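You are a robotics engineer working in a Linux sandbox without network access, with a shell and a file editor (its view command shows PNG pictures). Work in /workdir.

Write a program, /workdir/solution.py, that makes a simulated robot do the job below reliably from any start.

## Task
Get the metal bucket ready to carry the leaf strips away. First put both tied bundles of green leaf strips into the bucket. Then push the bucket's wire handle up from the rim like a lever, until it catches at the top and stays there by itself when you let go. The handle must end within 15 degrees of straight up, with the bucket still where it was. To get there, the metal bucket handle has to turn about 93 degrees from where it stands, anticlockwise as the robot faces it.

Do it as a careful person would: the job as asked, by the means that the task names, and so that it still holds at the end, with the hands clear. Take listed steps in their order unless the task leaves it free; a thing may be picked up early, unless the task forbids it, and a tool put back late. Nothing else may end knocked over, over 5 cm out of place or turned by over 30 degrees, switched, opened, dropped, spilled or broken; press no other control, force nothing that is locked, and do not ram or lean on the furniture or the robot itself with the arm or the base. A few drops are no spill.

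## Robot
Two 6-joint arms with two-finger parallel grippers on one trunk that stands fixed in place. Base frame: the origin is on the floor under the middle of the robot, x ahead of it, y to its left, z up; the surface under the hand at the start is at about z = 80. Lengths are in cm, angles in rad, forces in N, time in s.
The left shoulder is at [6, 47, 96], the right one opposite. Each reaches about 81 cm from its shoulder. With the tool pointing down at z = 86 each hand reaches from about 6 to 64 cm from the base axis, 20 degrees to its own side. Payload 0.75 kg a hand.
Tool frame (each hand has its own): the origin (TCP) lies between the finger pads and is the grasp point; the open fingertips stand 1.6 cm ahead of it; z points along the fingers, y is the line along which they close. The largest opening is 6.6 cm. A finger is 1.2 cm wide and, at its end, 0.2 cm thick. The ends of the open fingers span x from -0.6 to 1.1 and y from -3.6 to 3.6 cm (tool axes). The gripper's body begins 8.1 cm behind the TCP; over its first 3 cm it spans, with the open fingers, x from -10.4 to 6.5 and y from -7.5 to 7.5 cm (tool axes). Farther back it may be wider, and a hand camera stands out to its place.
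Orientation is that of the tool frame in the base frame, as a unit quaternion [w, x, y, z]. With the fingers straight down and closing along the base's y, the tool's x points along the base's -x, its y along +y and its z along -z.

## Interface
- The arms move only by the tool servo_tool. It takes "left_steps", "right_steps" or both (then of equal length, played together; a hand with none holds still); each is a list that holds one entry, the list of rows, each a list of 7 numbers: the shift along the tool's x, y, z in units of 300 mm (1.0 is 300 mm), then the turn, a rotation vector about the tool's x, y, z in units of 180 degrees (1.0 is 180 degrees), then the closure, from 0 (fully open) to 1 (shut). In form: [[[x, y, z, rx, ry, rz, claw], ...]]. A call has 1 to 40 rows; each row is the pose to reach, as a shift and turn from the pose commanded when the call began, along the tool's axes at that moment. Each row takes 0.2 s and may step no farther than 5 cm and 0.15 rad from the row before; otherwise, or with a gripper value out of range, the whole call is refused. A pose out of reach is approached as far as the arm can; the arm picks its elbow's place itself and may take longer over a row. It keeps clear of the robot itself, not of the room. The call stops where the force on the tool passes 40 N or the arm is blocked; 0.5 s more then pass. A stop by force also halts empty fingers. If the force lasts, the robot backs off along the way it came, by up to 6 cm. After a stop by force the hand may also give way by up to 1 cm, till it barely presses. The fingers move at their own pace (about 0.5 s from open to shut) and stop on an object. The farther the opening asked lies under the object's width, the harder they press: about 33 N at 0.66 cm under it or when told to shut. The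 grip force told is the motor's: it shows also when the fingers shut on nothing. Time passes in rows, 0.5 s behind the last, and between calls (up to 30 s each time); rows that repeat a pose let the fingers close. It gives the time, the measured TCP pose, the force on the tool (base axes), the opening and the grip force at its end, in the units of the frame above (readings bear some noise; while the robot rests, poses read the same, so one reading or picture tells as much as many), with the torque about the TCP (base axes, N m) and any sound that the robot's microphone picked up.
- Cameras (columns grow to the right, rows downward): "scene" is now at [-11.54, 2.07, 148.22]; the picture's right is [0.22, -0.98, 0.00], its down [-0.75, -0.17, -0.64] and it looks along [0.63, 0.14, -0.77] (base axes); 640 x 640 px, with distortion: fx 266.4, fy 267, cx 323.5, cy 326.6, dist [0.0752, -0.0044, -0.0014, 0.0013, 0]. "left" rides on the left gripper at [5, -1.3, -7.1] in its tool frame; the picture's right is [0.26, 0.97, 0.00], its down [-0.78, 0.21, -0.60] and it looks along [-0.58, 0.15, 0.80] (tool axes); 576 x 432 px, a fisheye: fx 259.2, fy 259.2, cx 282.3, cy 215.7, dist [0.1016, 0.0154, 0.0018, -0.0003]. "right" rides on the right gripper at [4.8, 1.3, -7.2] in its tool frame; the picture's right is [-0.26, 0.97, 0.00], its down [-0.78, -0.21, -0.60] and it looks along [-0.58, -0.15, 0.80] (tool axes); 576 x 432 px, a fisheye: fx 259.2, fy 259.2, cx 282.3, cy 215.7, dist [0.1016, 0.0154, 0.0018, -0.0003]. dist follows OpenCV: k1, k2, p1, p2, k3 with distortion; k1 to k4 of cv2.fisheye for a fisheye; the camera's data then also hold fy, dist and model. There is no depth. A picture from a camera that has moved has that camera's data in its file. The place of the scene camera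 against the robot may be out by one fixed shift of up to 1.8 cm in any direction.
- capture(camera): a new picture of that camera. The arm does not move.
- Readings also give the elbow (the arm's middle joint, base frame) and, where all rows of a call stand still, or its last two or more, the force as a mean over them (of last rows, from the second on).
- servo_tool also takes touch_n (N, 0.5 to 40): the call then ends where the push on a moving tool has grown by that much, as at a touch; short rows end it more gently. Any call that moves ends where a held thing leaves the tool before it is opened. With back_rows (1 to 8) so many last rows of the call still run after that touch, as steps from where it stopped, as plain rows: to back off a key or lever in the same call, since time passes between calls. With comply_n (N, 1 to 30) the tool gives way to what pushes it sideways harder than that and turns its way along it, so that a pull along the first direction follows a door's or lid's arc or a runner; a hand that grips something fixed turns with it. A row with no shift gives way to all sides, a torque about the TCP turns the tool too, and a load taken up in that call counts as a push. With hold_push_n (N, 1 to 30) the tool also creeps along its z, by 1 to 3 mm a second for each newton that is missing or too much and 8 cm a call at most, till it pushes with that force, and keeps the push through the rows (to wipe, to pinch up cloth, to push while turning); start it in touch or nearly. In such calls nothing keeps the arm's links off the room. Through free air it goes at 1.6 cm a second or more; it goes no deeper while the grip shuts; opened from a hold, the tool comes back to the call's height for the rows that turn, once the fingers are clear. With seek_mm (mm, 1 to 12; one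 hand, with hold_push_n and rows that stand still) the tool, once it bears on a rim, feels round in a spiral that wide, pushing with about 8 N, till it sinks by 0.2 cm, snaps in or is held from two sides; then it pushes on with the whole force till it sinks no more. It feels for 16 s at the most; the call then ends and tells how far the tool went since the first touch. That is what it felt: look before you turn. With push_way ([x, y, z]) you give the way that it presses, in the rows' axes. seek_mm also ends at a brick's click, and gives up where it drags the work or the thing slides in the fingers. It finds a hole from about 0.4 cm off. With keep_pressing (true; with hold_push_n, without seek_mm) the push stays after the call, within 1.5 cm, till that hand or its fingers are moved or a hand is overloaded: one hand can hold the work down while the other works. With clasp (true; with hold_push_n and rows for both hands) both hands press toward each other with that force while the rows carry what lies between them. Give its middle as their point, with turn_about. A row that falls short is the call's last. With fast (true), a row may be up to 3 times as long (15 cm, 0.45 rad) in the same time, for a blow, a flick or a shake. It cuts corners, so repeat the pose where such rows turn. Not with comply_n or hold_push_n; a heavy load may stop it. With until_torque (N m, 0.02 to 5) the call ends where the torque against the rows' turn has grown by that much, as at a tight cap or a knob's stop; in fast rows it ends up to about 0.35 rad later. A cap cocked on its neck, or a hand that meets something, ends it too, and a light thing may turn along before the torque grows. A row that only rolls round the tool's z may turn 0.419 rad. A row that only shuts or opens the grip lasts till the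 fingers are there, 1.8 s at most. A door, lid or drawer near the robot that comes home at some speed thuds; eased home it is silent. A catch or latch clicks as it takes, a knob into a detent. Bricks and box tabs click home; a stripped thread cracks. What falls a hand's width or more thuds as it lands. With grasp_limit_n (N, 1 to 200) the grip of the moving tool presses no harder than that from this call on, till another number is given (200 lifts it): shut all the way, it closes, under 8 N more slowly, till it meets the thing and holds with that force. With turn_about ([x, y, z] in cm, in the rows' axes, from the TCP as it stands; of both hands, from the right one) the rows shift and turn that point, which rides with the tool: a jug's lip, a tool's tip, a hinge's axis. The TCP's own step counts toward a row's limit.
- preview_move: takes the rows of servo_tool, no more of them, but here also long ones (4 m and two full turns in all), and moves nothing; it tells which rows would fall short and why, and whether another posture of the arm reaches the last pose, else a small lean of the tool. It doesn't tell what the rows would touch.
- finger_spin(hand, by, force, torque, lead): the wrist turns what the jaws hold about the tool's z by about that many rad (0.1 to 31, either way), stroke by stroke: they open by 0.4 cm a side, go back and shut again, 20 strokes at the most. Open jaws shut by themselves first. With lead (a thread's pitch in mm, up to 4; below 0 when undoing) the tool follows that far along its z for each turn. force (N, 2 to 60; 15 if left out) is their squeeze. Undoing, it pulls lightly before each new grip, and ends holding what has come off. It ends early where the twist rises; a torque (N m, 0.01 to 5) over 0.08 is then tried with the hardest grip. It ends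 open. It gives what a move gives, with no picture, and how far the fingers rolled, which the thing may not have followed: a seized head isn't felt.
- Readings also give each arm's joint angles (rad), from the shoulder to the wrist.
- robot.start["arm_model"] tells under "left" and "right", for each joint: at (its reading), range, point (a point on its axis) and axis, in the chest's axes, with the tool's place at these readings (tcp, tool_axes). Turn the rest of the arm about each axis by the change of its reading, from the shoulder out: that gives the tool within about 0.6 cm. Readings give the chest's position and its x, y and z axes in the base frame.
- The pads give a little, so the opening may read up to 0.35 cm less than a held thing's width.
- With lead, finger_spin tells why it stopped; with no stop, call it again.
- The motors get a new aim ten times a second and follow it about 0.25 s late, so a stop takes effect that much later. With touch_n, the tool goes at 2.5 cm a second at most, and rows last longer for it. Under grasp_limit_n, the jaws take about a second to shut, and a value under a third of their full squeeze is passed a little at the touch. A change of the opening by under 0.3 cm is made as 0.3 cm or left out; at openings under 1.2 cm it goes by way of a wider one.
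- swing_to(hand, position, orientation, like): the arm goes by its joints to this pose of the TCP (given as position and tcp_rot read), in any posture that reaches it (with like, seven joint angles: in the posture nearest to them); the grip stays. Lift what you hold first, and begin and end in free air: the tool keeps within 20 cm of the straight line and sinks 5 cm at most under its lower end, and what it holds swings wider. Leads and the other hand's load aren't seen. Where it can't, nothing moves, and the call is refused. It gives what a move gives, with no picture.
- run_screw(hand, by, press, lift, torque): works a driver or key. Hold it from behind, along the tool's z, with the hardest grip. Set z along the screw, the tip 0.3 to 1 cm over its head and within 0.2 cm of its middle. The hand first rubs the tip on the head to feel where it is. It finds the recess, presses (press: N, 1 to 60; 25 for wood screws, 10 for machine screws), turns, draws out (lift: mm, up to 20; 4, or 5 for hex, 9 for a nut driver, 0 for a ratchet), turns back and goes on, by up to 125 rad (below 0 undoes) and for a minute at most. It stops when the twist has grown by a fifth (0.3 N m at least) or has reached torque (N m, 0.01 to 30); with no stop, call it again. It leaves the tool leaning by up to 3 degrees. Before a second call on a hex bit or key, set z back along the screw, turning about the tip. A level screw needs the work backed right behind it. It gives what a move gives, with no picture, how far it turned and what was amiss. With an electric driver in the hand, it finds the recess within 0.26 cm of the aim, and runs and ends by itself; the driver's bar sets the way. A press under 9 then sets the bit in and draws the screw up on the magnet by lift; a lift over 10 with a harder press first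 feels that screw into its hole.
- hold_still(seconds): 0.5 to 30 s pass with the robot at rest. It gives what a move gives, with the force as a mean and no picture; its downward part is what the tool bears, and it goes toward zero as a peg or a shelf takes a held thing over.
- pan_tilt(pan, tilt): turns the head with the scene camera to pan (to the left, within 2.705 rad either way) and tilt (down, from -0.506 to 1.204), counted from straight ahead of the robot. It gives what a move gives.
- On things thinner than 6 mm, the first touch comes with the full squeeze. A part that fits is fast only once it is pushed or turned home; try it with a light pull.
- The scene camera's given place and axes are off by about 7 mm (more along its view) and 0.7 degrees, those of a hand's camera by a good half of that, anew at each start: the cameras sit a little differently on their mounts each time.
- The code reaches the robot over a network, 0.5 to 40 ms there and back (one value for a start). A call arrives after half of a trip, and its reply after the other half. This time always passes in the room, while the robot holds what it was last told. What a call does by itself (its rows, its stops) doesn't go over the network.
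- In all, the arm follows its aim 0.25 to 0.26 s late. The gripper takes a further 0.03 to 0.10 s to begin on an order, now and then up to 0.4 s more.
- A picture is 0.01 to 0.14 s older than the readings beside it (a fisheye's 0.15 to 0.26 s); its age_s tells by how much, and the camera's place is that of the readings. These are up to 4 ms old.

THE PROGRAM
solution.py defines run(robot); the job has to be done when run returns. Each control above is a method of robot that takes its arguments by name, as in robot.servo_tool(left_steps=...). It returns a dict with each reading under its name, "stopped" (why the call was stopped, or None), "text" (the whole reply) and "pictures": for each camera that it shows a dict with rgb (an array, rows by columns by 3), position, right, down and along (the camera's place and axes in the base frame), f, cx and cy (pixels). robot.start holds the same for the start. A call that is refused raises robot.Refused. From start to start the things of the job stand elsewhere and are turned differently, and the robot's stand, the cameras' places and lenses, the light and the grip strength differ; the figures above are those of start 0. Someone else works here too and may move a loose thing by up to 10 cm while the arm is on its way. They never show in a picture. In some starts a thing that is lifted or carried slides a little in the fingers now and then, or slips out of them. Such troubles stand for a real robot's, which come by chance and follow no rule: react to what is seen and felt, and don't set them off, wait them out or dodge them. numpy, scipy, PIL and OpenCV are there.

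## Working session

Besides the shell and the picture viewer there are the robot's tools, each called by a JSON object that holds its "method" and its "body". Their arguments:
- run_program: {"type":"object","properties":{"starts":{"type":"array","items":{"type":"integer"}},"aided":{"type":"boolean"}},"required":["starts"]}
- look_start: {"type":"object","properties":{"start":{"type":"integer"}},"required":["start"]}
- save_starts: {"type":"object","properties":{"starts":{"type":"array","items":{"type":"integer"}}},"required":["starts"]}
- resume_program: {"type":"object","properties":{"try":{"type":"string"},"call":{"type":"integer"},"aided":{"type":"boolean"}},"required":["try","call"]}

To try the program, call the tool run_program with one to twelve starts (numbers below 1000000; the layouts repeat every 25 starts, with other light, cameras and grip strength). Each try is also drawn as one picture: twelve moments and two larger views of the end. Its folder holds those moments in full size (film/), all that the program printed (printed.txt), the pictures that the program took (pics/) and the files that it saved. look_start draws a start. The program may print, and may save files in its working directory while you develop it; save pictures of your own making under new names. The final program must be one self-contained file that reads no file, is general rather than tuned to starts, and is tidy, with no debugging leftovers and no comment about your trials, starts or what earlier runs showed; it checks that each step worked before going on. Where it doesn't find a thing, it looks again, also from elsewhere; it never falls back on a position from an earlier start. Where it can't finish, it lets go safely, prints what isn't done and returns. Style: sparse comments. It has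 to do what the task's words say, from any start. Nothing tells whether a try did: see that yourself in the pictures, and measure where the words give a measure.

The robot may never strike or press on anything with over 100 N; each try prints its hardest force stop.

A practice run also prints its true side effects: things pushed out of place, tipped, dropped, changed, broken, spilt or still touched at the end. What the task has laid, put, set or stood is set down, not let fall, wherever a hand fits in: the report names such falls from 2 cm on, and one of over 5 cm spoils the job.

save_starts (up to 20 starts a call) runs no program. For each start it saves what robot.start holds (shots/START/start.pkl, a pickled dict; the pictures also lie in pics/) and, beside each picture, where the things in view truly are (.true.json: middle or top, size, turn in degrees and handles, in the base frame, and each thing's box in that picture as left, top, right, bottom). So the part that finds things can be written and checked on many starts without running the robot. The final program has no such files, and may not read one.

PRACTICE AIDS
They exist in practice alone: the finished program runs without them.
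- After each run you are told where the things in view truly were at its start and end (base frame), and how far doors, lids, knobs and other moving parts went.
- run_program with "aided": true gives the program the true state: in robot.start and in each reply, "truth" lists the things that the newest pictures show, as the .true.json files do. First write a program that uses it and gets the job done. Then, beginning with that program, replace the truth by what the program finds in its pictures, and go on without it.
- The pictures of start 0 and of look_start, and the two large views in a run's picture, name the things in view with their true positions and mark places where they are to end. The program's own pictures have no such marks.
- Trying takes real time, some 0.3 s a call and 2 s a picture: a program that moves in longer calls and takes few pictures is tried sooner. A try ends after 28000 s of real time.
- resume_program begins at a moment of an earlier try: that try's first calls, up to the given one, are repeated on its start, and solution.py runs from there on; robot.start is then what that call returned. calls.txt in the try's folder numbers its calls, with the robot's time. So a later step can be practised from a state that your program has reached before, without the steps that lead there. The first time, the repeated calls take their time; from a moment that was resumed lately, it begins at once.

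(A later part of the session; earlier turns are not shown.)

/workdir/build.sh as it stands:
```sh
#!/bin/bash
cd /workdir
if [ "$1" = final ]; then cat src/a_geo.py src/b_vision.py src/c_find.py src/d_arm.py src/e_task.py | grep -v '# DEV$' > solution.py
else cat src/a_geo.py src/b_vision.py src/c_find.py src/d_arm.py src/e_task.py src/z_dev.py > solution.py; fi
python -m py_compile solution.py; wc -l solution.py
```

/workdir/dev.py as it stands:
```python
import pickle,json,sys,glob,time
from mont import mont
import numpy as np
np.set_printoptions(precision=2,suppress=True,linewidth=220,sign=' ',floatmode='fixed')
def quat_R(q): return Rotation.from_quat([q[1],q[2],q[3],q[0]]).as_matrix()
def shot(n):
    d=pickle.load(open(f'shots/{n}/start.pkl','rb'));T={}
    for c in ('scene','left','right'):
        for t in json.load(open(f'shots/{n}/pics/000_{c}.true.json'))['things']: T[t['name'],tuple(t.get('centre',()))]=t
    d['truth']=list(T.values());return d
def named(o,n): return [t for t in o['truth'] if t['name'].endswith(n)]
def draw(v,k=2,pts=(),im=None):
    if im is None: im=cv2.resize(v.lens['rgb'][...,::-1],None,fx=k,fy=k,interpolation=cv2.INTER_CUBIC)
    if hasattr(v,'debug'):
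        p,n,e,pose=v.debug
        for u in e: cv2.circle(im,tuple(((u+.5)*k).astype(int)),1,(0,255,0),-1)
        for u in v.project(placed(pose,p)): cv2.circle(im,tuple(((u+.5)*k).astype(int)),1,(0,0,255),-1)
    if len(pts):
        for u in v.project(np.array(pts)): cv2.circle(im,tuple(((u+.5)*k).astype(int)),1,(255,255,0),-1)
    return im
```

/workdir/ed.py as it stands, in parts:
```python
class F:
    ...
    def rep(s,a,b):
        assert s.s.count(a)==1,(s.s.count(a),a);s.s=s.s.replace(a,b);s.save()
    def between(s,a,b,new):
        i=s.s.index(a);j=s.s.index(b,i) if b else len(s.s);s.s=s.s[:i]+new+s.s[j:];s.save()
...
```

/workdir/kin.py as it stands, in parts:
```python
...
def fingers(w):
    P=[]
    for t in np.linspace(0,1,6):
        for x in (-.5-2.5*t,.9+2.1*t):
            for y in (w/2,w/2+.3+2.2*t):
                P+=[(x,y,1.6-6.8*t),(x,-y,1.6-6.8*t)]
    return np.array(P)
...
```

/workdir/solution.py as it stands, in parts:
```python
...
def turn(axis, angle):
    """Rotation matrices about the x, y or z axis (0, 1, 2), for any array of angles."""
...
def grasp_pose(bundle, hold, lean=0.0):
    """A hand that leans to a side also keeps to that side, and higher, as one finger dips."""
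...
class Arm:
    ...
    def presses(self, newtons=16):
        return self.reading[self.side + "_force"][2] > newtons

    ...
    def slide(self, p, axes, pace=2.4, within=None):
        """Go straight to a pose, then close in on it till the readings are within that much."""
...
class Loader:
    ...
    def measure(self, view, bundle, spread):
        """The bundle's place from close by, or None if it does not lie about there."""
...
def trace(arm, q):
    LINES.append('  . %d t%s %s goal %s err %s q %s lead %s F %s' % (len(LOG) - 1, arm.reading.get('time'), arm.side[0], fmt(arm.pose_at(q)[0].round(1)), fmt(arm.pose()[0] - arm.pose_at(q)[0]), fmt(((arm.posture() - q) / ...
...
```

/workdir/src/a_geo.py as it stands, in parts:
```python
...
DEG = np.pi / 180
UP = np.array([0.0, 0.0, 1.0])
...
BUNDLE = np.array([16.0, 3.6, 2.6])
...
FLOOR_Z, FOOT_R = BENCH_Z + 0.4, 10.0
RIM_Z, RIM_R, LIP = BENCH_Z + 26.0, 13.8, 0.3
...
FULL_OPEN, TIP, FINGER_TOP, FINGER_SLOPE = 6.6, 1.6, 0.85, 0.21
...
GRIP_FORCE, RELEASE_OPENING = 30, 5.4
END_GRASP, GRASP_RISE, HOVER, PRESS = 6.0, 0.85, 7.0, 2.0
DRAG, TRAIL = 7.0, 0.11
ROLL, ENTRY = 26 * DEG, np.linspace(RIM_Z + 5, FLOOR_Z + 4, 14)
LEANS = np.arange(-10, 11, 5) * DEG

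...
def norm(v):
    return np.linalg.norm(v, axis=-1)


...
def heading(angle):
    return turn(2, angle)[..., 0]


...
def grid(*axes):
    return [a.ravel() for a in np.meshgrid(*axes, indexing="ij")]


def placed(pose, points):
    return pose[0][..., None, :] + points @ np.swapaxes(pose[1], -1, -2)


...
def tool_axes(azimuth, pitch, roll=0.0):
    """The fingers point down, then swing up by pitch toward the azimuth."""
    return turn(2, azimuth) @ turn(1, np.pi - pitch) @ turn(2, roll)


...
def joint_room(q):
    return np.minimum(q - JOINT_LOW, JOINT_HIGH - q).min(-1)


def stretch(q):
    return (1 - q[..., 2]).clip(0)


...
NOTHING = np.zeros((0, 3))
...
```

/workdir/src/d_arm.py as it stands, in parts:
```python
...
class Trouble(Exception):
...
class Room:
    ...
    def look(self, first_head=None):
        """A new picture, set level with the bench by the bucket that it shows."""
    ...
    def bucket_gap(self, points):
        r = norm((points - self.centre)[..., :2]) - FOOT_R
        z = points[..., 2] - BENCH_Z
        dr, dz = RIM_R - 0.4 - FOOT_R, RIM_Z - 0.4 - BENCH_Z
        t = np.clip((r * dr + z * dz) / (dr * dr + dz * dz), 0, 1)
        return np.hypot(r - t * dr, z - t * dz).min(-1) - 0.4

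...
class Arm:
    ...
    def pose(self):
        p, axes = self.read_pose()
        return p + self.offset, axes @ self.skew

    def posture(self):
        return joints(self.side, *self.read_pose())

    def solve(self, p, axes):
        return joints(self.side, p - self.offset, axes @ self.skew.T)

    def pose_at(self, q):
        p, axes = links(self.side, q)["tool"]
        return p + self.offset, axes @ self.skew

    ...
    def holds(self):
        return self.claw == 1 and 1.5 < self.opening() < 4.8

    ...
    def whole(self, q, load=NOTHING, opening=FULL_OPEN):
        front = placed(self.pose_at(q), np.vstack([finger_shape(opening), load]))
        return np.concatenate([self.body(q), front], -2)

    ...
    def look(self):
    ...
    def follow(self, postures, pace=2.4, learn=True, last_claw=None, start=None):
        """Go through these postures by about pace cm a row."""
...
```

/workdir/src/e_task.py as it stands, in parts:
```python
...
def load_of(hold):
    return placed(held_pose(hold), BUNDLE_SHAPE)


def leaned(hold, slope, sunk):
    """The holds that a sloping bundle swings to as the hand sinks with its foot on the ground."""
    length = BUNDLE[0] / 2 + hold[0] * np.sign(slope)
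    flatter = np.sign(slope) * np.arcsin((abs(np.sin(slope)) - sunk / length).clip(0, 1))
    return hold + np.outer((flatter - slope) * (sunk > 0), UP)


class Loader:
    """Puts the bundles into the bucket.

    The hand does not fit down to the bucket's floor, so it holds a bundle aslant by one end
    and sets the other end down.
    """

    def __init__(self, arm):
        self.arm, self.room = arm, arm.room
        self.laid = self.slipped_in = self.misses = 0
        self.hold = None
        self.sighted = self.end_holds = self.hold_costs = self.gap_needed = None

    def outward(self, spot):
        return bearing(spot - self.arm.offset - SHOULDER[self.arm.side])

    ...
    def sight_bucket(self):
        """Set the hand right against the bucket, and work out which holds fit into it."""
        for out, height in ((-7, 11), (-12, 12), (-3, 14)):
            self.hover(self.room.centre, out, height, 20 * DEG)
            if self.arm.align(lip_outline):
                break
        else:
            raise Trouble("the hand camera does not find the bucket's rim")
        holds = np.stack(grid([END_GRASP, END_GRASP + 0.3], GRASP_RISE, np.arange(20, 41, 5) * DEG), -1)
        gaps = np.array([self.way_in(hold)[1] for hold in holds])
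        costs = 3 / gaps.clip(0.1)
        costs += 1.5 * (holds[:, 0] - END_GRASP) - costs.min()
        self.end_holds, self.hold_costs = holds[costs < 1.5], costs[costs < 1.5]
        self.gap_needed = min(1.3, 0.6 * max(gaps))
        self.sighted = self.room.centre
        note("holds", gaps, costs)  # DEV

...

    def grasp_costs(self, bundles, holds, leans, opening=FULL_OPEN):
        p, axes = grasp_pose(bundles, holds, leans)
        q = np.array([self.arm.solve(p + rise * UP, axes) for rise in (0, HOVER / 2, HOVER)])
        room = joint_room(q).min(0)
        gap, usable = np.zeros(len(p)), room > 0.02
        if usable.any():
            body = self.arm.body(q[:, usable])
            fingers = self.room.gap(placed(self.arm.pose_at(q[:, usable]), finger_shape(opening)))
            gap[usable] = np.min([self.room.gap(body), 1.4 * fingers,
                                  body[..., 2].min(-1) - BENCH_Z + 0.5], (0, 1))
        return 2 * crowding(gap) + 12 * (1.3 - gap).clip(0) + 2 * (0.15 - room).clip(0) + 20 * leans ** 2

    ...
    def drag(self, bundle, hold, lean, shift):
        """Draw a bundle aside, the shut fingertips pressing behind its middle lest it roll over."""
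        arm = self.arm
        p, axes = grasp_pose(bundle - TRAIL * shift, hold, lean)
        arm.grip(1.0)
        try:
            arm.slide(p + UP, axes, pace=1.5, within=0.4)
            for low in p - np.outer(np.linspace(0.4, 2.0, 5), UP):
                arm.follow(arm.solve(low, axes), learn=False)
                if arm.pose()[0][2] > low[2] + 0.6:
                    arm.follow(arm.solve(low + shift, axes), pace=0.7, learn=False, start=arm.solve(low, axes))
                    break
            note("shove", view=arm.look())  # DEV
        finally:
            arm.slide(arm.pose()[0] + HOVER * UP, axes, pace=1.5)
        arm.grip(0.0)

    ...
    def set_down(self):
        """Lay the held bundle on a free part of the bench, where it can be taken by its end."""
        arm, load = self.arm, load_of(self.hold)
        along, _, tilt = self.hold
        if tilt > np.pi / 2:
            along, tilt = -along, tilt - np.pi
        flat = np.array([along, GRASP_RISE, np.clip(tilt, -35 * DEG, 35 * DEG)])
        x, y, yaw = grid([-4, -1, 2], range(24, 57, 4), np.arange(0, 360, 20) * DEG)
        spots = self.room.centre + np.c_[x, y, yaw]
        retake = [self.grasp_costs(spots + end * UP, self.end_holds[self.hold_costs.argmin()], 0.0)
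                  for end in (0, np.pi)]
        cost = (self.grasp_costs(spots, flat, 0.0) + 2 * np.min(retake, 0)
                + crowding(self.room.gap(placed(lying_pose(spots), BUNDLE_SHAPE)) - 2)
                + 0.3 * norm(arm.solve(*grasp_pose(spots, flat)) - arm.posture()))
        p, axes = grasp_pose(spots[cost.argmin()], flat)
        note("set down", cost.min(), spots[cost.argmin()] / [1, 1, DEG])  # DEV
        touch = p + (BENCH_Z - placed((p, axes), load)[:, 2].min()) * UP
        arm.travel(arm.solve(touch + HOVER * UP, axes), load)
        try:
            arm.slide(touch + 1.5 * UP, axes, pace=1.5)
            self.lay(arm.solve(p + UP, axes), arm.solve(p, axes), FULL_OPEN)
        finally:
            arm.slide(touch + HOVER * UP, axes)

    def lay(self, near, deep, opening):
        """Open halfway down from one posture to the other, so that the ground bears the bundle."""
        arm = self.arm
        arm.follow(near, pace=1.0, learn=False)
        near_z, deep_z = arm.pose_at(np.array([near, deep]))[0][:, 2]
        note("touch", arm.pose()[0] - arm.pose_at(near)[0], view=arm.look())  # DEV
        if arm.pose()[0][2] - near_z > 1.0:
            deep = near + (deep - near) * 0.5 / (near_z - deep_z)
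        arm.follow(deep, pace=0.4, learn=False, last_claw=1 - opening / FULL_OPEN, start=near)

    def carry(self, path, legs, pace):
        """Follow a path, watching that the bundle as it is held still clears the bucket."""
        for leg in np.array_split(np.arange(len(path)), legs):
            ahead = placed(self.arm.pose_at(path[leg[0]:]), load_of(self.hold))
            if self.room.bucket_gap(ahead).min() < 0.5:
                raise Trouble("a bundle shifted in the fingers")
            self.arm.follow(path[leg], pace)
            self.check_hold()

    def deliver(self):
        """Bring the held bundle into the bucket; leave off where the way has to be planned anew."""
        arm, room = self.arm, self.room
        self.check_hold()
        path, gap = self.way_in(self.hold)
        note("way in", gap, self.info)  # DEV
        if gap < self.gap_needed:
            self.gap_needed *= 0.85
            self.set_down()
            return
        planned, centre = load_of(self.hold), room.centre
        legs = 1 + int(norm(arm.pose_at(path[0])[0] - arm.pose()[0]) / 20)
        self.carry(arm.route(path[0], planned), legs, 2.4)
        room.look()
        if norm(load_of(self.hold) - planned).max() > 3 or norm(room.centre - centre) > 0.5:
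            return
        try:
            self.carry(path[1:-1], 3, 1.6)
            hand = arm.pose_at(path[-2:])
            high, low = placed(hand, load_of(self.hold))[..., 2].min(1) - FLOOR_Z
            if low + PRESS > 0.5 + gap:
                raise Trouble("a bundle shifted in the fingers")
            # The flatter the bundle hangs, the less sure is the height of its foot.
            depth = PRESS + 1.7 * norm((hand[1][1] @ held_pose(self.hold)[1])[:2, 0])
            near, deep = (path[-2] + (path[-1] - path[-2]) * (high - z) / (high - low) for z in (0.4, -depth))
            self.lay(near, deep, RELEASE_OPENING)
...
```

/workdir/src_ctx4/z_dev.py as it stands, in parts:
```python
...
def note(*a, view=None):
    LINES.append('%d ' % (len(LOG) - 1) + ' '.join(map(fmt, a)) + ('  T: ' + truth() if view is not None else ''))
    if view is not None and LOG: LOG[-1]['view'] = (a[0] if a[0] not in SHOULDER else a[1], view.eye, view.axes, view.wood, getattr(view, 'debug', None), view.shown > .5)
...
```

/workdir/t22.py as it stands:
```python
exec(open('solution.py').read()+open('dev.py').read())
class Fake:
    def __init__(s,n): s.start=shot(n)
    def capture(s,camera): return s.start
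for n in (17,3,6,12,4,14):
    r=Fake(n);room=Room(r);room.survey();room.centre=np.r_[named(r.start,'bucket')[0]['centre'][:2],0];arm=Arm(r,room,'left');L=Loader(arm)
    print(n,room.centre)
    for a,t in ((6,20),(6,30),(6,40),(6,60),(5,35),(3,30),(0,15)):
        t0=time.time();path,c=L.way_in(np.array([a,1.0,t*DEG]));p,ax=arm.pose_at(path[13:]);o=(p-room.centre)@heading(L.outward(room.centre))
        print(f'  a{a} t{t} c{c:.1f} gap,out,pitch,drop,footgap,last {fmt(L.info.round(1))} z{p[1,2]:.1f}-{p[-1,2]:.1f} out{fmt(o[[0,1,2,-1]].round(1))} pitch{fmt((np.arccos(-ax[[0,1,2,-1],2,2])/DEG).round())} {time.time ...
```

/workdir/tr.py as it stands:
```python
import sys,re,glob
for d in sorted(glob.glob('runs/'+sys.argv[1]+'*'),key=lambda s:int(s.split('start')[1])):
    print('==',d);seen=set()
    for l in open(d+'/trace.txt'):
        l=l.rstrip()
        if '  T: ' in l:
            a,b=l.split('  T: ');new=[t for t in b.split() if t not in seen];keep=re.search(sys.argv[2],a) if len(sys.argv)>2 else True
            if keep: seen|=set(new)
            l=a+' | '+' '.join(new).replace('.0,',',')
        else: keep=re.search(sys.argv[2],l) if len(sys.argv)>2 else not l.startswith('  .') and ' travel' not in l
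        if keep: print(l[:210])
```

```bash
cd /workdir && cat ed.py && cat > e1.py <<'EOF'
from ed import F
e=F('e_task')
e.rep('''    The hand does not fit down to the bucket's floor, so it holds a bundle aslant by one end
    and sets the other end down.
''','''    The hand does not fit down to the bucket's floor. So it holds a bundle aslant by one end,
    sets the other end down and sinks on as far as it fits, the bundle swinging in the fingers.
''')
e.rep("self.hold_costs = self.gap_needed = None","self.hold_costs = self.cost_allowed = None")
e.between('''        gaps = np.array([self.way_in(hold)[1] for hold in holds])''','''    def grasp_costs(''','''        costs = np.array([self.way_in(hold)[1] for hold in holds])
        note("holds", costs)  # DEV
        self.sighted, self.cost_allowed = self.room.centre, 1.3 * costs.min() + 1.5
        costs = 5 * np.log(costs / costs.min()) + 1.5 * (holds[:, 0] - END_GRASP)
        self.end_holds, self.hold_costs = holds[costs < 1.6], costs[costs < 1.6]

    def way_in(self, hold, passed=0):
        """Postures that bring the held bundle's foot through the levels ahead, and their cost."""
        arm, room, azimuth = self.arm, self.room, self.outward(self.room.centre)
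        out, pitch = grid(np.r_[-10:-2, -2:6.1:0.5], np.r_[5:60:2.5, 60:80:5] * DEG)
        # Rolled one way and then the other, the hand sets the two feet apart.
        axes = tool_axes(azimuth, pitch, ROLL * (-1) ** self.laid)
        hang = (axes[:, 2] @ load_of(hold).T).min(1)
        level = room.centre + np.outer(out, heading(azimuth)) - np.outer(hang, UP)
        slope = hold[2] + np.arctan2(-axes[:, 2, 0], -axes[:, 2, 2])
        changes = 0.02 * ((out[:, None] - out) ** 2 + ((pitch[:, None] - pitch) / (5 * DEG)) ** 2)
        total, layers, ends = np.zeros(len(out)), [], []
        if passed:
            total = 20 * norm(arm.solve(level + LEVELS[passed - 1] * UP, axes) - arm.posture())
        for foot in LEVELS[passed:]:
            hand, sunk = (level + foot * UP, axes), max(FLOOR_Z - foot, 0)
            q, load = arm.solve(*hand), placed(hand, load_of(leaned(hold, slope, sunk)))
            within = norm((load - room.centre)[..., :2]).max(1) < np.interp(foot, [FLOOR_Z, RIM_Z], [FOOT_R + 1, RIM_R])
            gap, usable = np.zeros(len(q)), (joint_room(q) > 0) & (within | (foot > RIM_Z + 2))
            gap[usable] = np.minimum(room.bucket_gap(arm.whole(q[usable], NOTHING, RELEASE_OPENING)),
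                                     room.bucket_gap(load[usable]) + 0.7 * (sunk > 0))
            options = total[:, None] + changes * (1 + 3 * (sunk > 0))
            total = options.min(0) + 3 / gap.clip(0.05) ** 2 + 0.5 * (0.25 - joint_room(q)).clip(0) + 2 * stretch(q)
            # A bundle that stands on end would jam rather than lean.
            total += 10 * (slope - 60 * DEG).clip(0) * (foot == FLOOR_Z)
            drop = load[..., 2].mean(1) - FLOOR_Z - BUNDLE[2] / 2
            layers.append((q, gap, 0.5 * drop + 4 * (drop - 4.3).clip(0, 0.8), options.argmin(0)))
            ends.append(total + 8 * layers[-1][2] + 1e5 * (sunk < PRESS))
            layers[-1] += (drop, room.bucket_gap(load), sunk)  # DEV
        last, state = np.unravel_index(np.argmin(ends), np.shape(ends))
        self.info = np.r_[out[state], pitch[state] / DEG, layers[last][4][state], layers[last][5][state], layers[last][6]]  # DEV
        layers = [layer[:4] for layer in layers]  # DEV
        steps = []
        for q, gap, harm, previous in layers[last::-1]:
            steps.append((q[state], gap[state], harm[state]))
            state = previous[state]
        path, gaps, harms = zip(*steps[::-1])
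        self.info = np.r_[min(gaps), self.info]  # DEV
        return np.array(path), 3 / max(min(gaps), 0.1) + 5 * max(1.2 - min(gaps), 0) + harms[-1]

''')
e.between('''    def lay(self, near, deep, opening):''','''    def carry(''','''    def lay(self, near, deep, opening):
        """Open on the way down from one posture to the other, so that the ground bears the bundle."""
        self.arm.follow(near, pace=1.0, learn=False)
        note("touch", self.arm.pose()[0] - self.arm.pose_at(near[-1])[0], view=self.arm.look())  # DEV
        self.arm.follow(deep, pace=0.4, learn=False, last_claw=1 - opening / FULL_OPEN, start=near[-1])

''')
e.rep("self.lay(arm.solve(p + UP, axes), arm.solve(p, axes), FULL_OPEN)","self.lay([arm.solve(p + UP, axes)], arm.solve(p, axes), FULL_OPEN)")
e.rep('''        path, gap = self.way_in(self.hold)
        note("way in", gap, self.info)  # DEV
        if gap < self.gap_needed:
            self.gap_needed *= 0.85
''','''        path, cost = self.way_in(self.hold)
        note("way in", cost, self.info)  # DEV
        if cost > self.cost_allowed:
            self.cost_allowed *= 1.15
''')
e.between('''            self.carry(path[1:-1], 3, 1.6)''','''        finally:
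            self.laid +=''','''            self.carry(path[1:CLEAR_LEVELS], 3, 1.6)
            rest, cost = self.way_in(self.hold, CLEAR_LEVELS)
            note("rest", cost, self.info)  # DEV
            if cost > 1.3 * self.cost_allowed:
                raise Trouble("a bundle shifted in the fingers")
            path = np.vstack([path[:CLEAR_LEVELS], rest])
            self.lay(rest[:-2], rest[-2:], RELEASE_OPENING)
''')
a=F('a_geo')
a.rep("ROLL, ENTRY = 26 * DEG, np.linspace(RIM_Z + 5, FLOOR_Z + 4, 14)\n","ROLL, CLEAR_LEVELS = 26 * DEG, 14\nLEVELS = np.r_[np.linspace(RIM_Z + 5, FLOOR_Z + 4, CLEAR_LEVELS), FLOOR_Z - np.r_[0, 1:9:0.5]]\n")
EOF
PYTHONPATH=. python e1.py && ./build.sh && python t22.py
```

```text
class F:
    def __init__(s,n): s.p='/workdir/src/'+n+'.py';s.s=open(s.p).read()
    def rep(s,a,b):
        assert s.s.count(a)==1,(s.s.count(a),a);s.s=s.s.replace(a,b);s.save()
    def between(s,a,b,new):
        i=s.s.index(a);j=s.s.index(b,i) if b else len(s.s);s.s=s.s[:i]+new+s.s[j:];s.save()
    def save(s): open(s.p,'w').write(s.s)
1262 solution.py
17 [ 36.00   3.00   0.00]
  a6 t20 c3.6 gap,out,pitch,drop,footgap,last [1.5,5.5,27.5,3.3,0.8,3.5] z92.9-88.6 out[5.5,5.5,5.5,5.5] pitch[38.0,35.0,33.0,28.0] 0.6s
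  a6 t30 c3.6 gap,out,pitch,drop,footgap,last [1.6,5.5,27.5,3.3,1.0,4.5] z93.7-88.8 out[5.0,5.0,5.0,5.5] pitch[33.0,33.0,33.0,27.0] 0.7s
  a6 t40 c3.6 gap,out,pitch,drop,footgap,last [1.6,5.0,25.0,3.3,0.9,5.0] z93.8-89.0 out[3.5,3.5,4.0,5.0] pitch[25.0,23.0,28.0,25.0] 0.7s
  a6 t60 c3.3 gap,out,pitch,drop,footgap,last [1.6,5.0,27.5,2.8,0.9,6.0] z94.1-88.6 out[1.0,-0.0,0.5,5.0] pitch[10.0,5.0,13.0,28.0] 0.7s
  a5 t35 c3.8 gap,out,pitch,drop,footgap,last [1.3,4.0,20.0,3.0,0.8,4.5] z92.9-87.8 out[3.5,3.5,3.5,4.0] pitch[30.0,28.0,28.0,20.0] 0.7s
  a3 t30 c3.7 gap,out,pitch,drop,footgap,last [1.2,1.5,10.0,2.5,0.5,3.0] z90.5-86.2 out[3.0,2.5,2.0,1.5] pitch[25.0,23.0,20.0,10.0] 0.8s
  a0 t15 c7.7 gap,out,pitch,drop,footgap,last [0.7,1.5,7.5,0.9,0.0,2.0] z85.9-83.6 out[-0.0,0.5,0.5,1.5] pitch[10.0,10.0,5.0,8.0] 0.7s
3 [36.00 -2.00  0.00]
  a6 t20 c3.8 gap,out,pitch,drop,footgap,last [1.7,5.0,25.0,4.0,1.0,2.0] z92.9-89.7 out[5.5,5.5,5.5,5.0] pitch[38.0,35.0,33.0,25.0] 0.6s
  a6 t30 c3.7 gap,out,pitch,drop,footgap,last [1.6,5.0,25.0,3.8,1.0,3.5] z93.7-89.6 out[5.0,5.0,5.0,5.0] pitch[33.0,33.0,33.0,25.0] 0.6s
  a6 t40 c3.7 gap,out,pitch,drop,footgap,last [1.6,5.0,25.0,3.6,1.1,4.5] z93.8-89.5 out[3.5,3.0,3.5,5.0] pitch[27.0,23.0,25.0,25.0] 0.6s
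  a6 t60 c3.4 gap,out,pitch,drop,footgap,last [1.8,4.5,25.0,3.5,1.2,5.0] z94.3-89.7 out[1.0,0.0,1.0,4.5] pitch[20.0,8.0,15.0,25.0] 0.7s
  a5 t35 c3.9 gap,out,pitch,drop,footgap,last [1.4,3.5,17.5,3.5,0.8,3.5] z92.9-88.6 out[3.5,3.5,3.5,3.5] pitch[30.0,28.0,28.0,18.0] 0.7s
  a3 t30 c6.2 gap,out,pitch,drop,footgap,last [0.9,1.5,7.5,3.1,0.8,2.0] z90.3-86.9 out[2.5,2.0,1.5,1.5] pitch[23.0,20.0,18.0,8.0] 0.7s
  a0 t15 c38.3 gap,out,pitch,drop,footgap,last [-0.4,-0.5,5.0,0.6,1.2,2.0] z86.4-83.3 out[-0.0,1.0,0.5,-0.5] pitch[10.0,15.0,10.0,5.0] 0.7s
6 [41.00 -2.00  0.00]
  a6 t20 c5.8 gap,out,pitch,drop,footgap,last [1.0,4.0,25.0,4.0,0.4,2.0] z92.9-89.7 out[5.0,5.0,4.0,4.0] pitch[40.0,35.0,30.0,25.0] 0.6s
  a6 t30 c4.2 gap,out,pitch,drop,footgap,last [1.5,4.0,22.5,4.3,0.8,2.5] z93.7-90.3 out[4.0,4.0,4.0,4.0] pitch[38.0,33.0,30.0,23.0] 0.6s
  a6 t40 c4.0 gap,out,pitch,drop,footgap,last [1.6,4.0,25.0,4.3,1.0,3.5] z93.8-90.5 out[3.0,2.5,3.0,4.0] pitch[33.0,23.0,28.0,25.0] 0.6s
  a6 t60 c3.9 gap,out,pitch,drop,footgap,last [1.6,3.0,27.5,4.1,1.0,4.0] z94.6-90.6 out[2.0,1.0,2.0,3.0] pitch[30.0,15.0,25.0,28.0] 0.6s
  a5 t35 c4.3 gap,out,pitch,drop,footgap,last [1.3,2.5,17.5,4.2,0.6,2.5] z92.9-89.6 out[4.0,3.0,3.0,2.5] pitch[35.0,28.0,28.0,18.0] 0.6s
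  a3 t30 c9.8 gap,out,pitch,drop,footgap,last [0.6,1.0,17.5,3.9,0.9,2.0] z90.3-88.0 out[3.0,1.0,0.5,1.0] pitch[30.0,20.0,20.0,18.0] 0.7s
  a0 t15 c38.1 gap,out,pitch,drop,footgap,last [-0.4,-3.0,5.0,0.6,-0.1,2.0] z86.1-83.3 out[1.0,-1.5,-2.0,-3.0] pitch[20.0,13.0,10.0,5.0] 0.6s
12 [46.00 -2.00  0.00]
  a6 t20 c12.3 gap,out,pitch,drop,footgap,last [0.5,2.5,30.0,4.4,-0.2,2.0] z93.2-90.4 out[3.5,3.0,2.5,2.5] pitch[42.0,38.0,33.0,30.0] 0.5s
  a6 t30 c10.5 gap,out,pitch,drop,footgap,last [0.6,2.5,22.5,4.3,-0.1,2.5] z93.7-90.3 out[3.5,2.5,2.5,2.5] pitch[43.0,33.0,33.0,23.0] 0.5s
  a6 t40 c7.2 gap,out,pitch,drop,footgap,last [0.9,2.5,25.0,4.3,0.2,3.5] z94.0-90.5 out[3.0,2.0,2.5,2.5] pitch[40.0,25.0,33.0,25.0] 0.6s
  a6 t60 c4.7 gap,out,pitch,drop,footgap,last [1.2,2.0,30.0,4.3,0.7,3.5] z94.7-91.0 out[2.0,1.0,2.0,2.0] pitch[35.0,22.0,30.0,30.0] 0.6s
  a5 t35 c9.1 gap,out,pitch,drop,footgap,last [0.7,1.5,20.0,4.3,0.1,2.5] z92.9-89.8 out[3.0,2.0,2.0,1.5] pitch[40.0,28.0,30.0,20.0] 0.6s
  a3 t30 c37.6 gap,out,pitch,drop,footgap,last [0.1,-1.5,17.5,3.9,-0.3,2.0] z90.5-88.0 out[3.0,0.5,0.0,-1.5] pitch[35.0,23.0,23.0,18.0] 0.6s
  a0 t15 c38.0 gap,out,pitch,drop,footgap,last [-0.3,-6.0,5.0,0.6,0.0,2.0] z86.7-83.3 out[1.5,-3.0,-4.0,-6.0] pitch[27.0,18.0,13.0,5.0] 0.6s
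4 [41.00 -7.00  0.00]
  a6 t20 c15.2 gap,out,pitch,drop,footgap,last [0.4,2.0,30.0,4.4,-0.3,2.0] z92.9-90.4 out[3.5,3.0,2.5,2.0] pitch[43.0,35.0,33.0,30.0] 0.5s
  a6 t30 c9.9 gap,out,pitch,drop,footgap,last [0.7,2.5,27.5,4.6,0.2,2.5] z93.7-90.8 out[3.5,2.5,2.0,2.5] pitch[43.0,33.0,33.0,28.0] 0.5s
  a6 t40 c9.6 gap,out,pitch,drop,footgap,last [0.7,2.0,27.5,4.3,-0.0,3.5] z94.1-90.6 out[3.0,2.0,2.5,2.0] pitch[43.0,28.0,33.0,28.0] 0.5s
  a6 t60 c6.4 gap,out,pitch,drop,footgap,last [1.0,1.5,30.0,4.3,0.4,3.5] z94.6-91.0 out[2.0,2.0,2.5,1.5] pitch[38.0,28.0,33.0,30.0] 0.6s
  a5 t35 c10.6 gap,out,pitch,drop,footgap,last [0.6,1.0,22.5,4.5,-0.1,2.5] z92.9-90.0 out[3.0,2.0,1.5,1.0] pitch[40.0,28.0,28.0,23.0] 0.5s
  a3 t30 c37.4 gap,out,pitch,drop,footgap,last [0.0,-1.0,5.0,2.8,-0.3,2.0] z90.7-85.9 out[3.0,0.5,-0.5,-3.0] pitch[38.0,25.0,22.0,5.0] 0.6s
  a0 t15 c36.3 gap,out,pitch,drop,footgap,last [0.0,-7.0,5.0,0.6,0.0,2.0] z86.7-83.3 out[1.0,-4.0,-5.0,-7.0] pitch[25.0,18.0,13.0,5.0] 0.6s
14 [ 41.00 -12.00   0.00]
  a6 t20 c37.0 gap,out,pitch,drop,footgap,last [0.0,0.5,5.0,2.1,-0.2,2.0] z92.9-84.1 out[2.5,1.5,0.5,-7.0] pitch[43.0,35.0,33.0,5.0] 0.5s
  a6 t30 c18.1 gap,out,pitch,drop,footgap,last [0.4,1.0,32.5,5.1,-0.1,2.0] z94.0-91.7 out[3.0,2.0,1.5,1.0] pitch[45.0,38.0,35.0,33.0] 0.5s
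  a6 t40 c13.4 gap,out,pitch,drop,footgap,last [0.6,1.5,35.0,5.5,1.1,2.0] z94.4-92.4 out[2.5,1.0,2.0,1.5] pitch[45.0,35.0,38.0,35.0] 0.5s
  a6 t60 c13.6 gap,out,pitch,drop,footgap,last [0.6,1.5,35.0,5.2,1.7,2.0] z94.4-92.4 out[1.5,1.0,2.0,1.5] pitch[40.0,35.0,38.0,35.0] 0.5s
  a5 t35 c20.5 gap,out,pitch,drop,footgap,last [0.3,0.0,30.0,5.1,0.1,2.0] z93.2-91.1 out[2.5,0.5,1.5,-0.0] pitch[43.0,33.0,35.0,30.0] 0.5s
  a3 t30 c39.1 gap,out,pitch,drop,footgap,last [-0.3,-3.0,5.0,2.8,-0.3,2.0] z91.0-85.3 out[1.5,0.0,-2.0,-7.2] pitch[38.0,30.0,33.0,5.0] 0.5s
  a0 t15 c36.3 gap,out,pitch,drop,footgap,last [0.0,-10.0,5.0,0.6,-0.4,2.0] z86.9-83.3 out[0.0,-7.0,-8.0,-10.0] pitch[30.0,20.0,18.0,5.0] 0.5s
```

```bash
cd /workdir && cat > e2.py <<'EOF'
from ed import F
e=F('e_task')
e.between('''            for rise, slack in ((3.5, 1.5), (0.0, 1.0)):''','''            if arm.presses(11)''','''            for rise in (3.5, 0.0, 0.0):
                arm.slide(p + rise * UP, axes, pace=1.5, within=0.4 + 0.05 * rise)
                seen = self.measure(arm.look(), bundle, 0.6)
                if seen is None:
                    return False
                along, across, _ = abs((grasp_pose(seen, hold, lean)[0] - p) @ turn(2, bundle[2]))
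                if along > 2.5 or across > 1.1 + 0.1 * rise:
                    return False
                bundle = seen
                p, axes = grasp_pose(bundle, hold, lean)
                if rise == 0 and max(along, across) < 0.7:
                    break
''')
EOF
PYTHONPATH=. python e2.py && ./build.sh && cat > dz.py <<'EOF'
exec(open('solution.py').read()+open('dev.py').read())
for d in sorted(glob.glob('runs/'+sys.argv[1]+'*')):
    L=pickle.load(open(d+'/log.pkl','rb'));s=d[5:];T=open(d+'/trace.txt').read().split('\n')
    for i,o in enumerate(L):
        if 'view' in o and o['view'][0]=='touch':
            p=np.array(L[i-1]['left_position']);t=min(named(o,'bundle'),key=lambda t:norm(t['centre']-p))
            j=max(k for k in range(i) if 'view' in L[k] and L[k]['view'][0]=='hold');t0=min(named(L[j],'bundle'),key=lambda t:norm(t['centre']-np.array(L[j]['left_position']) +[0,0,3])) if named(L[j],'bundle') else t
            rest=[l for l in T if l.startswith('%d rest'%j)]
            if not rest: continue
            info=eval(rest[0].split()[3])
            nxt=next(k for k in L[i+2:] if 'truth' in k and named(k,'bucket'));K=np.array(named(nxt,'bucket')[0]['centre'])-named(L[0],'bucket')[0]['centre']
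            s+=' | g%.1f s%.1f d%.1f>%.1f e%s i%d>%d f%.1f sunk%.1f K%.1f Fz%.0f'%(info[0],info[5],info[3],t['centre'][2]-81.7,eval([l for l in T if l.startswith('%d touch'%i)][0].split()[2])[2],t0['tilt'],t['tilt'],t['foot_top_z'][0],p[2]-L[i+1]['left_position'][2],norm(K),L[i+1]['left_force'][2])
    print(s)
EOF
```

```text
1267 solution.py
```

{"method": "run_program", "body": {"starts": [248,211,204,212,214,217], "aided": true}}

```text
start 248: the program ran to its end; ended at 156 s after 81 calls; force stops 0; side effects: none; picture: runs/027_start248/film.png
truly, at the start (base frame, cm): fresh strip bundle middle [31.4, 33.6, 81.3], turned 64.0 degrees; metal bucket middle [36.0, -2.0, 93.0], turned 0.0 degrees; fresh strip bundle middle [33.0, 18.9, 81.3], turned -176.0 degrees; metal bucket handle middle [36.0, -11.3, 103.5], turned to 93.0 degrees (shut 93.0, open -93.0); leaf trimming middle [54.0, -48.5, 80.2], turned 25.0 degrees; part of a fresh leaf strip middle [52.2, -32.3, 80.4], turned to -3.8 degrees (shut 0.0, open 45.0); cabbage seedling middle [58.8, 37.8, 86.5], turned 0.0 degrees; part of a fresh leaf strip middle [52.1, -30.9, 80.2], turned to -3.8 degrees (shut 0.0, open 45.0)
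truly, at the end (base frame, cm): fresh strip bundle middle [37.9, -2.7, 81.7], turned -96.0 degrees; metal bucket middle [35.9, -1.6, 93.0], turned -1.0 degrees; fresh strip bundle middle [34.2, -5.0, 83.9], turned -19.0 degrees; metal bucket handle middle [35.9, -2.3, 113.3], turned to 3.8 degrees (shut 93.0, open -93.0); leaf trimming middle [54.0, -48.5, 80.2], turned 25.0 degrees; part of a fresh leaf strip middle [52.2, -32.3, 80.4], turned to -3.8 degrees (shut 0.0, open 45.0)
truly, parts that move: metal bucket handle turns from 93 (shut) to -93 (open) degrees: 93 at the start, 3.8 to 93 on the way, 3.8 at the end; part of a fresh leaf strip turns from 0 (shut) to 45 (open) degrees: -3.8 at the start, -3.8 to -3.8 on the way, -3.8 at the end; part of a fresh leaf strip turns from 0 (shut) to 45 (open) degrees: -3.8 at the start, -3.8 to -3.8 on the way, -3.8 at the end; left bench drawer slides from 0 (shut) to 320 (open) mm: 0 at the start, 0 to 0 on the way, 0 at the end; part of a fresh leaf strip turns from 0 (shut) to 45 (open) degrees: 0 at the start, 0 to 0 on the way, 0 at the end; part of a fresh leaf strip turns from 0 (shut) to 45 (open) degrees: 0 at the start, 0 to 0 on the way, 0 at the end; part of a fresh leaf strip turns from 0 (shut) to 45 (open) degrees: 0 at the start, 0 to 0 on the way, 0 at the end; part of a fresh leaf strip turns from 0 (shut) to 45 (open) degrees: -3.2 at the start, -3.2 to -3.2 on the way, -3.2 at the end
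Done: both bundles are in the bucket and its handle stands upright.

start 211: the program ran to its end; ended at 156 s after 84 calls; force stops 0; side effects: none; picture: runs/027_start211/film.png
truly, at the start (base frame, cm): fresh strip bundle middle [50.5, 42.3, 81.3], turned 93.0 degrees; metal bucket middle [46.0, 3.0, 93.0], turned 0.0 degrees; fresh strip bundle middle [42.2, 25.4, 81.3], turned 44.0 degrees; metal bucket handle middle [46.0, -6.3, 103.5], turned to 93.0 degrees (shut 93.0, open -93.0)
truly, at the end (base frame, cm): fresh strip bundle middle [48.6, 2.5, 81.7], turned -97.0 degrees; metal bucket middle [46.0, 3.4, 93.0], turned 0.0 degrees; fresh strip bundle middle [45.0, 0.6, 83.9], turned 5.0 degrees; metal bucket handle middle [45.9, 3.4, 113.3], turned to -0.2 degrees (shut 93.0, open -93.0)
truly, parts that move: metal bucket handle turns from 93 (shut) to -93 (open) degrees: 93 at the start, -0.2 to 93 on the way, -0.2 at the end; left bench drawer slides from 0 (shut) to 320 (open) mm: 0 at the start, 0 to 0 on the way, 0 at the end; part of a fresh leaf strip turns from 0 (shut) to 45 (open) degrees: 3.2 at the start, 3.2 to 3.2 on the way, 3.2 at the end; part of a fresh leaf strip turns from 0 (shut) to 45 (open) degrees: -0 at the start, -0 to -0 on the way, -0 at the end; part of a fresh leaf strip turns from 0 (shut) to 45 (open) degrees: -0 at the start, -0 to -0 on the way, -0 at the end; part of a fresh leaf strip turns from 0 (shut) to 45 (open) degrees: 0 at the start, 0 to 0 on the way, 0 at the end; part of a fresh leaf strip turns from 0 (shut) to 45 (open) degrees: 0 at the start, 0 to 0 on the way, 0 at the end; part of a fresh leaf strip turns from 0 (shut) to 45 (open) degrees: 0 at the start, 0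 to 0 on the way, 0 at the end
Done: both bundles are in the bucket and its handle stands upright.

start 204: the program ran to its end; ended at 182 s after 94 calls; force stops 3, the hardest at 40 N; side effects: none; picture: runs/027_start204/film.png
truly, at the start (base frame, cm): fresh strip bundle middle [44.3, 35.5, 81.3], turned 28.0 degrees; metal bucket middle [41.0, -7.0, 93.0], turned 0.0 degrees; fresh strip bundle middle [44.3, 19.7, 81.3], turned 170.0 degrees; metal bucket handle middle [41.0, -16.3, 103.5], turned to 93.0 degrees (shut 93.0, open -93.0)
truly, at the end (base frame, cm): fresh strip bundle middle [41.4, -8.1, 81.7], turned 71.0 degrees; metal bucket middle [41.0, -6.7, 93.0], turned -1.0 degrees; fresh strip bundle middle [44.6, -9.5, 83.6], turned 55.0 degrees; metal bucket handle middle [41.0, -6.9, 113.3], turned to 1.1 degrees (shut 93.0, open -93.0)
truly, parts that move: metal bucket handle turns from 93 (shut) to -93 (open) degrees: 93 at the start, 1.1 to 93 on the way, 1.1 at the end; left bench drawer slides from 0 (shut) to 320 (open) mm: 0 at the start, 0 to 0 on the way, 0 at the end; part of a fresh leaf strip turns from 0 (shut) to 45 (open) degrees: 0 at the start, 0 to 0 on the way, 0 at the end; part of a fresh leaf strip turns from 0 (shut) to 45 (open) degrees: 0 at the start, 0 to 0 on the way, 0 at the end; part of a fresh leaf strip turns from 0 (shut) to 45 (open) degrees: 0 at the start, 0 to 0 on the way, 0 at the end; part of a fresh leaf strip turns from 0 (shut) to 45 (open) degrees: 0 at the start, 0 to 0 on the way, 0 at the end; part of a fresh leaf strip turns from 0 (shut) to 45 (open) degrees: -3.2 at the start, -3.2 to -3.2 on the way, -3.2 at the end; part of a fresh leaf strip turns from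 0 (shut) to 45 (open) degrees: 0 at the start, 0 to 0 on the way, 0 at the end
Setback: stopped in row 7 (left hand): the held thing left the tool; the commanded pose is now the measured one
Setback: stopped in row 3 (left hand): the force on the tool passed its limit at 40 N (the readings are from after the stop); the commanded pose is now the measured one
Done: both bundles are in the bucket and its handle stands upright.

start 212: the program ran to its end; ended at 196 s after 104 calls; force stops 0; side effects: none; picture: runs/027_start212/film.png
truly, at the start (base frame, cm): fresh strip bundle middle [47.2, 33.3, 81.3], turned -16.0 degrees; metal bucket middle [46.0, -2.0, 93.0], turned 0.0 degrees; fresh strip bundle middle [41.7, 23.0, 81.3], turned -170.0 degrees; metal bucket handle middle [46.0, -11.3, 103.5], turned to 93.0 degrees (shut 93.0, open -93.0)
truly, at the end (base frame, cm): fresh strip bundle middle [48.3, -2.7, 81.7], turned 94.0 degrees; metal bucket middle [46.0, -1.9, 93.0], turned 0.0 degrees; fresh strip bundle middle [45.5, -6.1, 84.0], turned -4.0 degrees; metal bucket handle middle [46.0, -1.8, 113.3], turned to -0.6 degrees (shut 93.0, open -93.0)
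truly, parts that move: metal bucket handle turns from 93 (shut) to -93 (open) degrees: 93 at the start, -0.6 to 93 on the way, -0.6 at the end; left bench drawer slides from 0 (shut) to 320 (open) mm: 0 at the start, 0 to 0 on the way, 0 at the end; part of a fresh leaf strip turns from 0 (shut) to 45 (open) degrees: -0 at the start, -0 to -0 on the way, -0 at the end; part of a fresh leaf strip turns from 0 (shut) to 45 (open) degrees: -0 at the start, -0 to -0 on the way, -0 at the end; part of a fresh leaf strip turns from 0 (shut) to 45 (open) degrees: 0 at the start, 0 to 0 on the way, 0 at the end; part of a fresh leaf strip turns from 0 (shut) to 45 (open) degrees: 0 at the start, 0 to 0 on the way, 0 at the end; part of a fresh leaf strip turns from 0 (shut) to 45 (open) degrees: 0 at the start, 0 to 0 on the way, 0 at the end; part of a fresh leaf strip turns from 0 (shut) to 45 (open) degrees: -0 at the start, -0 to -0 on the way, -0 at the end
Setback: stopped in row 3 (left hand): the arm was blocked (forearm on something outside); the commanded pose is now the measured one
Done: both bundles are in the bucket and its handle stands upright.

start 214: the program ran to its end; ended at 188 s after 99 calls; force stops 0; side effects: none; picture: runs/027_start214/film.png
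truly, at the start (base frame, cm): fresh strip bundle middle [38.8, 31.1, 81.3], turned 174.0 degrees; metal bucket middle [41.0, -12.0, 93.0], turned 0.0 degrees; fresh strip bundle middle [42.9, 12.6, 81.3], turned -174.0 degrees; metal bucket handle middle [41.0, -21.3, 103.5], turned to 93.0 degrees (shut 93.0, open -93.0); part of a fresh leaf strip middle [57.2, -42.3, 80.4], turned to -3.8 degrees (shut 0.0, open 45.0)
truly, at the end (base frame, cm): fresh strip bundle middle [40.6, -12.7, 82.2], turned -132.0 degrees; metal bucket middle [41.0, -11.8, 93.0], turned 0.0 degrees; fresh strip bundle middle [38.6, -11.7, 85.0], turned -34.0 degrees; metal bucket handle middle [41.0, -12.0, 113.3], turned to 1.2 degrees (shut 93.0, open -93.0); part of a fresh leaf strip middle [57.2, -42.3, 80.4], turned to -3.8 degrees (shut 0.0, open 45.0)
truly, parts that move: metal bucket handle turns from 93 (shut) to -93 (open) degrees: 93 at the start, 1.2 to 93 on the way, 1.2 at the end; part of a fresh leaf strip turns from 0 (shut) to 45 (open) degrees: -3.8 at the start, -3.8 to -3.8 on the way, -3.8 at the end; left bench drawer slides from 0 (shut) to 320 (open) mm: 0 at the start, 0 to 0 on the way, 0 at the end; part of a fresh leaf strip turns from 0 (shut) to 45 (open) degrees: 0 at the start, 0 to 0 on the way, 0 at the end; part of a fresh leaf strip turns from 0 (shut) to 45 (open) degrees: 0 at the start, 0 to 0 on the way, 0 at the end; middle bench drawer slides from 0 (shut) to 320 (open) mm: 0 at the start, 0 to 0 on the way, 0 at the end; part of a fresh leaf strip turns from 0 (shut) to 45 (open) degrees: -0 at the start, -0 to -0 on the way, -0 at the end; part of a fresh leaf strip turns from 0 (shut) to 45 (open) degrees: 0 at the start, 0 to 0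 on the way, 0 at the end
Done: both bundles are in the bucket and its handle stands upright.

start 217: the program ran to its end; ended at 190 s after 100 calls; force stops 0; side effects: none; picture: runs/027_start217/film.png
truly, at the start (base frame, cm): fresh strip bundle middle [43.0, 39.9, 81.3], turned 113.0 degrees; metal bucket middle [36.0, 3.0, 93.0], turned 0.0 degrees; fresh strip bundle middle [38.4, 24.7, 81.3], turned -152.0 degrees; metal bucket handle middle [36.0, -6.3, 103.5], turned to 93.0 degrees (shut 93.0, open -93.0); leaf trimming middle [54.0, -43.5, 80.2], turned 25.0 degrees; cabbage seedling middle [58.8, 42.8, 86.5], turned 0.0 degrees
truly, at the end (base frame, cm): fresh strip bundle middle [39.6, 2.7, 81.7], turned -102.0 degrees; metal bucket middle [36.1, 3.2, 93.0], turned 0.0 degrees; fresh strip bundle middle [34.5, 1.6, 83.6], turned -17.0 degrees; metal bucket handle middle [36.1, 3.4, 113.3], turned to -1.4 degrees (shut 93.0, open -93.0); leaf trimming middle [54.0, -43.5, 80.2], turned 25.0 degrees; cabbage seedling middle [58.8, 42.8, 86.5], turned 0.0 degrees
truly, parts that move: metal bucket handle turns from 93 (shut) to -93 (open) degrees: 93 at the start, -1.4 to 93 on the way, -1.4 at the end; left bench drawer slides from 0 (shut) to 320 (open) mm: 0 at the start, 0 to 0 on the way, 0 at the end; part of a fresh leaf strip turns from 0 (shut) to 45 (open) degrees: 3.8 at the start, 3.8 to 3.8 on the way, 3.8 at the end; part of a fresh leaf strip turns from 0 (shut) to 45 (open) degrees: 3.7 at the start, 3.7 to 3.7 on the way, 3.7 at the end; part of a fresh leaf strip turns from 0 (shut) to 45 (open) degrees: 3.2 at the start, 3.2 to 3.2 on the way, 3.2 at the end; part of a fresh leaf strip turns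 from 0 (shut) to 45 (open) degrees: -0 at the start, -0 to -0 on the way, -0 at the end; part of a fresh leaf strip turns from 0 (shut) to 45 (open) degrees: 0 at the start, 0 to 0 on the way, 0 at the end; part of a fresh leaf strip turns from 0 (shut) to 45 (open) degrees: 0 at the start, 0 to 0 on the way, 0 at the end
Done: both bundles are in the bucket and its handle stands upright.
```

```bash
cd /workdir && python dz.py 027 && python tr.py 027_start204 '.' | sed -n 1,200p | grep -v travel | cut -c1-200 | awk 'NR>=18 && NR<=75'
```

```text
Traceback (most recent call last):
  File "/workdir/dz.py", line 7, in <module>
    j=max(k for k in range(i) if 'view' in L[k] and L[k]['view'][0]=='hold');t0=min(named(L[j],'bundle'),key=lambda t:norm(t['centre']-np.array(L[j]['left_position']) +[0,0,3])) if named(L[j],'bundle') else t
                                                                                ~~~^^^^^^^^^^^^^^^^^^^^^^^^^^^^^^^^^^^^^^^^^^^^^^^^^^^^^^^^^^^^^^^^^^^^^^^^^^^^^^^^^^^^^^^^^^^^^^
  File "/workdir/dz.py", line 7, in <lambda>
    j=max(k for k in range(i) if 'view' in L[k] and L[k]['view'][0]=='hold');t0=min(named(L[j],'bundle'),key=lambda t:norm(t['centre']-np.array(L[j]['left_position']) +[0,0,3])) if named(L[j],'bundle') else t
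                                                                                                                                                ~~~~^^^^^^^^^^^^^^^^^
KeyError: 'left_position'
```

```bash
cd /workdir && grep -n -B14 -A10 "blocked" runs/027_start212/trace.txt | cut -c1-230 | head -50
```

```text
51-35 hold [6.13,1.1,41.09] [6.11,1.29,42.76] 3.19  T: b[45.1,17.5,118.7,31.0,88.0,111.6] K[46.0,-2.0,93.0,0.0,0.0,80.0] b[41.7,23.0,81.3,-170.0,0.0,80.0] H93.0
52-  . 36 t74.5 l goal [44.3,0.5,124.3] err [0.24,0.0,-0.3] q [0.2,0.6,-0.7,0.1,0.8,0.1] lead [-1.1,0.2] F [-13.8,16.2,-13.5]
53-37 hold [6.11,1.29,42.76] [6.13,1.26,42.74] 3.19  T: b[46.8,0.1,118.7,1.0,101.0,110.6] K[46.0,-2.0,93.0,0.0,0.0,80.0] b[41.7,23.0,81.3,-170.0,0.0,80.0] H93.0
54-38 scene [46.89,-2.58,0.4] [0.83,0.91]
55-  . 39 t77.3 l goal [45.9,-1.4,114.6] err [0.38,0.31,-0.13] q [0.1,0.1,0.1,1.6,0.0,0.1] lead [-1.1,-0.3] F [-16.3,19.3,-13.2]
56-40 hold [6.13,1.26,42.74] [6.18,1.21,41.91] 3.19  T: b[47.9,-0.5,108.8,26.0,89.0,100.8] K[46.0,-2.0,93.0,0.0,0.0,80.0] b[41.7,23.0,81.3,-170.0,0.0,80.0] H93.0
57-  . 41 t79.7 l goal [47.8,-3.7,106.7] err [-0.06,-0.04,-0.05] q [0.0,-0.0,0.2,-0.4,-0.1,0.1] lead [-1.1,-0.3] F [-17.4,20.2,-9.5]
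58-42 hold [6.18,1.21,41.91] [6.14,1.24,41.58] 3.19  T: b[48.9,-3.0,100.7,37.0,85.0,92.5] K[46.0,-2.0,93.0,0.0,0.0,80.0] b[41.7,23.0,81.3,-170.0,0.0,80.0] H93.0
59-  . 43 t82.0 l goal [48.8,-4.9,98.6] err [-0.01,-0.09,0.06] q [0.0,-0.1,0.2,-0.3,-0.5,0.6] lead [-1.1,-0.3] F [-11.9,13.8,-0.7]
60-44 hold [6.14,1.24,41.58] [6.19,1.17,41.16] 3.19  T: b[49.7,-3.7,92.8,49.0,80.0,84.5] K[46.0,-2.0,93.0,0.0,0.0,80.0] b[41.7,23.0,81.3,-170.0,0.0,80.0] H93.0
61-44 rest 6.25 [0.99,3.0,25.0,4.29,0.52,3.5]
62-  . 45 t85.0 l goal [48.5,-4.5,92.1] err [0.19,-0.29,0.51] q [-0.1,-0.0,-0.6,0.4,-0.5,0.2] lead [-1.1,-0.2] F [9.6,-13.5,9.9]
63-46 touch [0.19,-0.29,0.51]  T: b[48.3,-1.4,87.6,90.0,52.0,80.3] K[46.0,-2.0,93.0,0.0,0.0,80.0] b[41.7,23.0,81.3,-170.0,0.0,80.0] H93.0
64-  . 47 t87.0 l goal [48.8,-4.9,90.8] err [0.18,0.18,0.03] q [0.0,0.1,-0.2,0.7,0.3,0.1] lead [-1.1,-0.2] F [-21.8,26.1,-4.1]
65:48 !! the left forearm leant on something, up to 17 N stopped in row 3 (left hand): the arm was blocked (forearm on something outside); the commanded pose is now the measured one
66:48 PRINT Setback: stopped in row 3 (left hand): the arm was blocked (forearm on something outside); the commanded pose is now the measured one
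67-48 left travel 120.0 lack 0.0 gap 0.71
68-  . 49 t95.8 l goal [30.6,46.2,115.7] err [-0.23,0.18,-0.24] q [2.1,-1.0,1.3,-2.0,-1.0,1.9] lead [-1.1,-0.2] F [13.6,-0.8,9.4]
69-50 scene [46.82,-2.57,0.49] [0.8,0.87]
70-50 bundles [41.5,22.5,7.5]
71-50 grasp 1.6 [41.5,22.5] 187.5 6.0 30.0 0.0 0.0
72-50 left travel 1.0 lack 0.0 gap 5.16
73-  . 51 t103.7 l goal [35.6,21.7,89.2] err [0.48,-0.4,1.03] q [0.4,-1.4,-0.2,0.5,-1.2,-1.6] lead [-0.4,-0.2] F [-0.6,1.6,5.8]
74-52 measure [42.11,22.82] [10.36,0.02,-0.04] [-0.02,-0.01] 1.0  T: K[46.0,-2.0,93.0,0.0,0.0,80.0] b[41.7,23.0,81.3,-170.0,0.0,80.0] H93.0
75-  . 53 t105.9 l goal [36.2,21.7,85.6] err [-0.19,-0.59,0.42] q [-0.7,-0.6,-0.0,0.1,-0.4,-0.1] lead [-0.4,0.6] F [-2.2,2.6,4.9]
76-  . 54 t107.0 l goal [36.2,21.7,85.6] err [-0.03,-0.13,0.12] q [-0.3,-0.0,-0.1,0.4,0.3,-0.8] lead [-0.4,1.1] F [-2.2,1.6,3.5]
```

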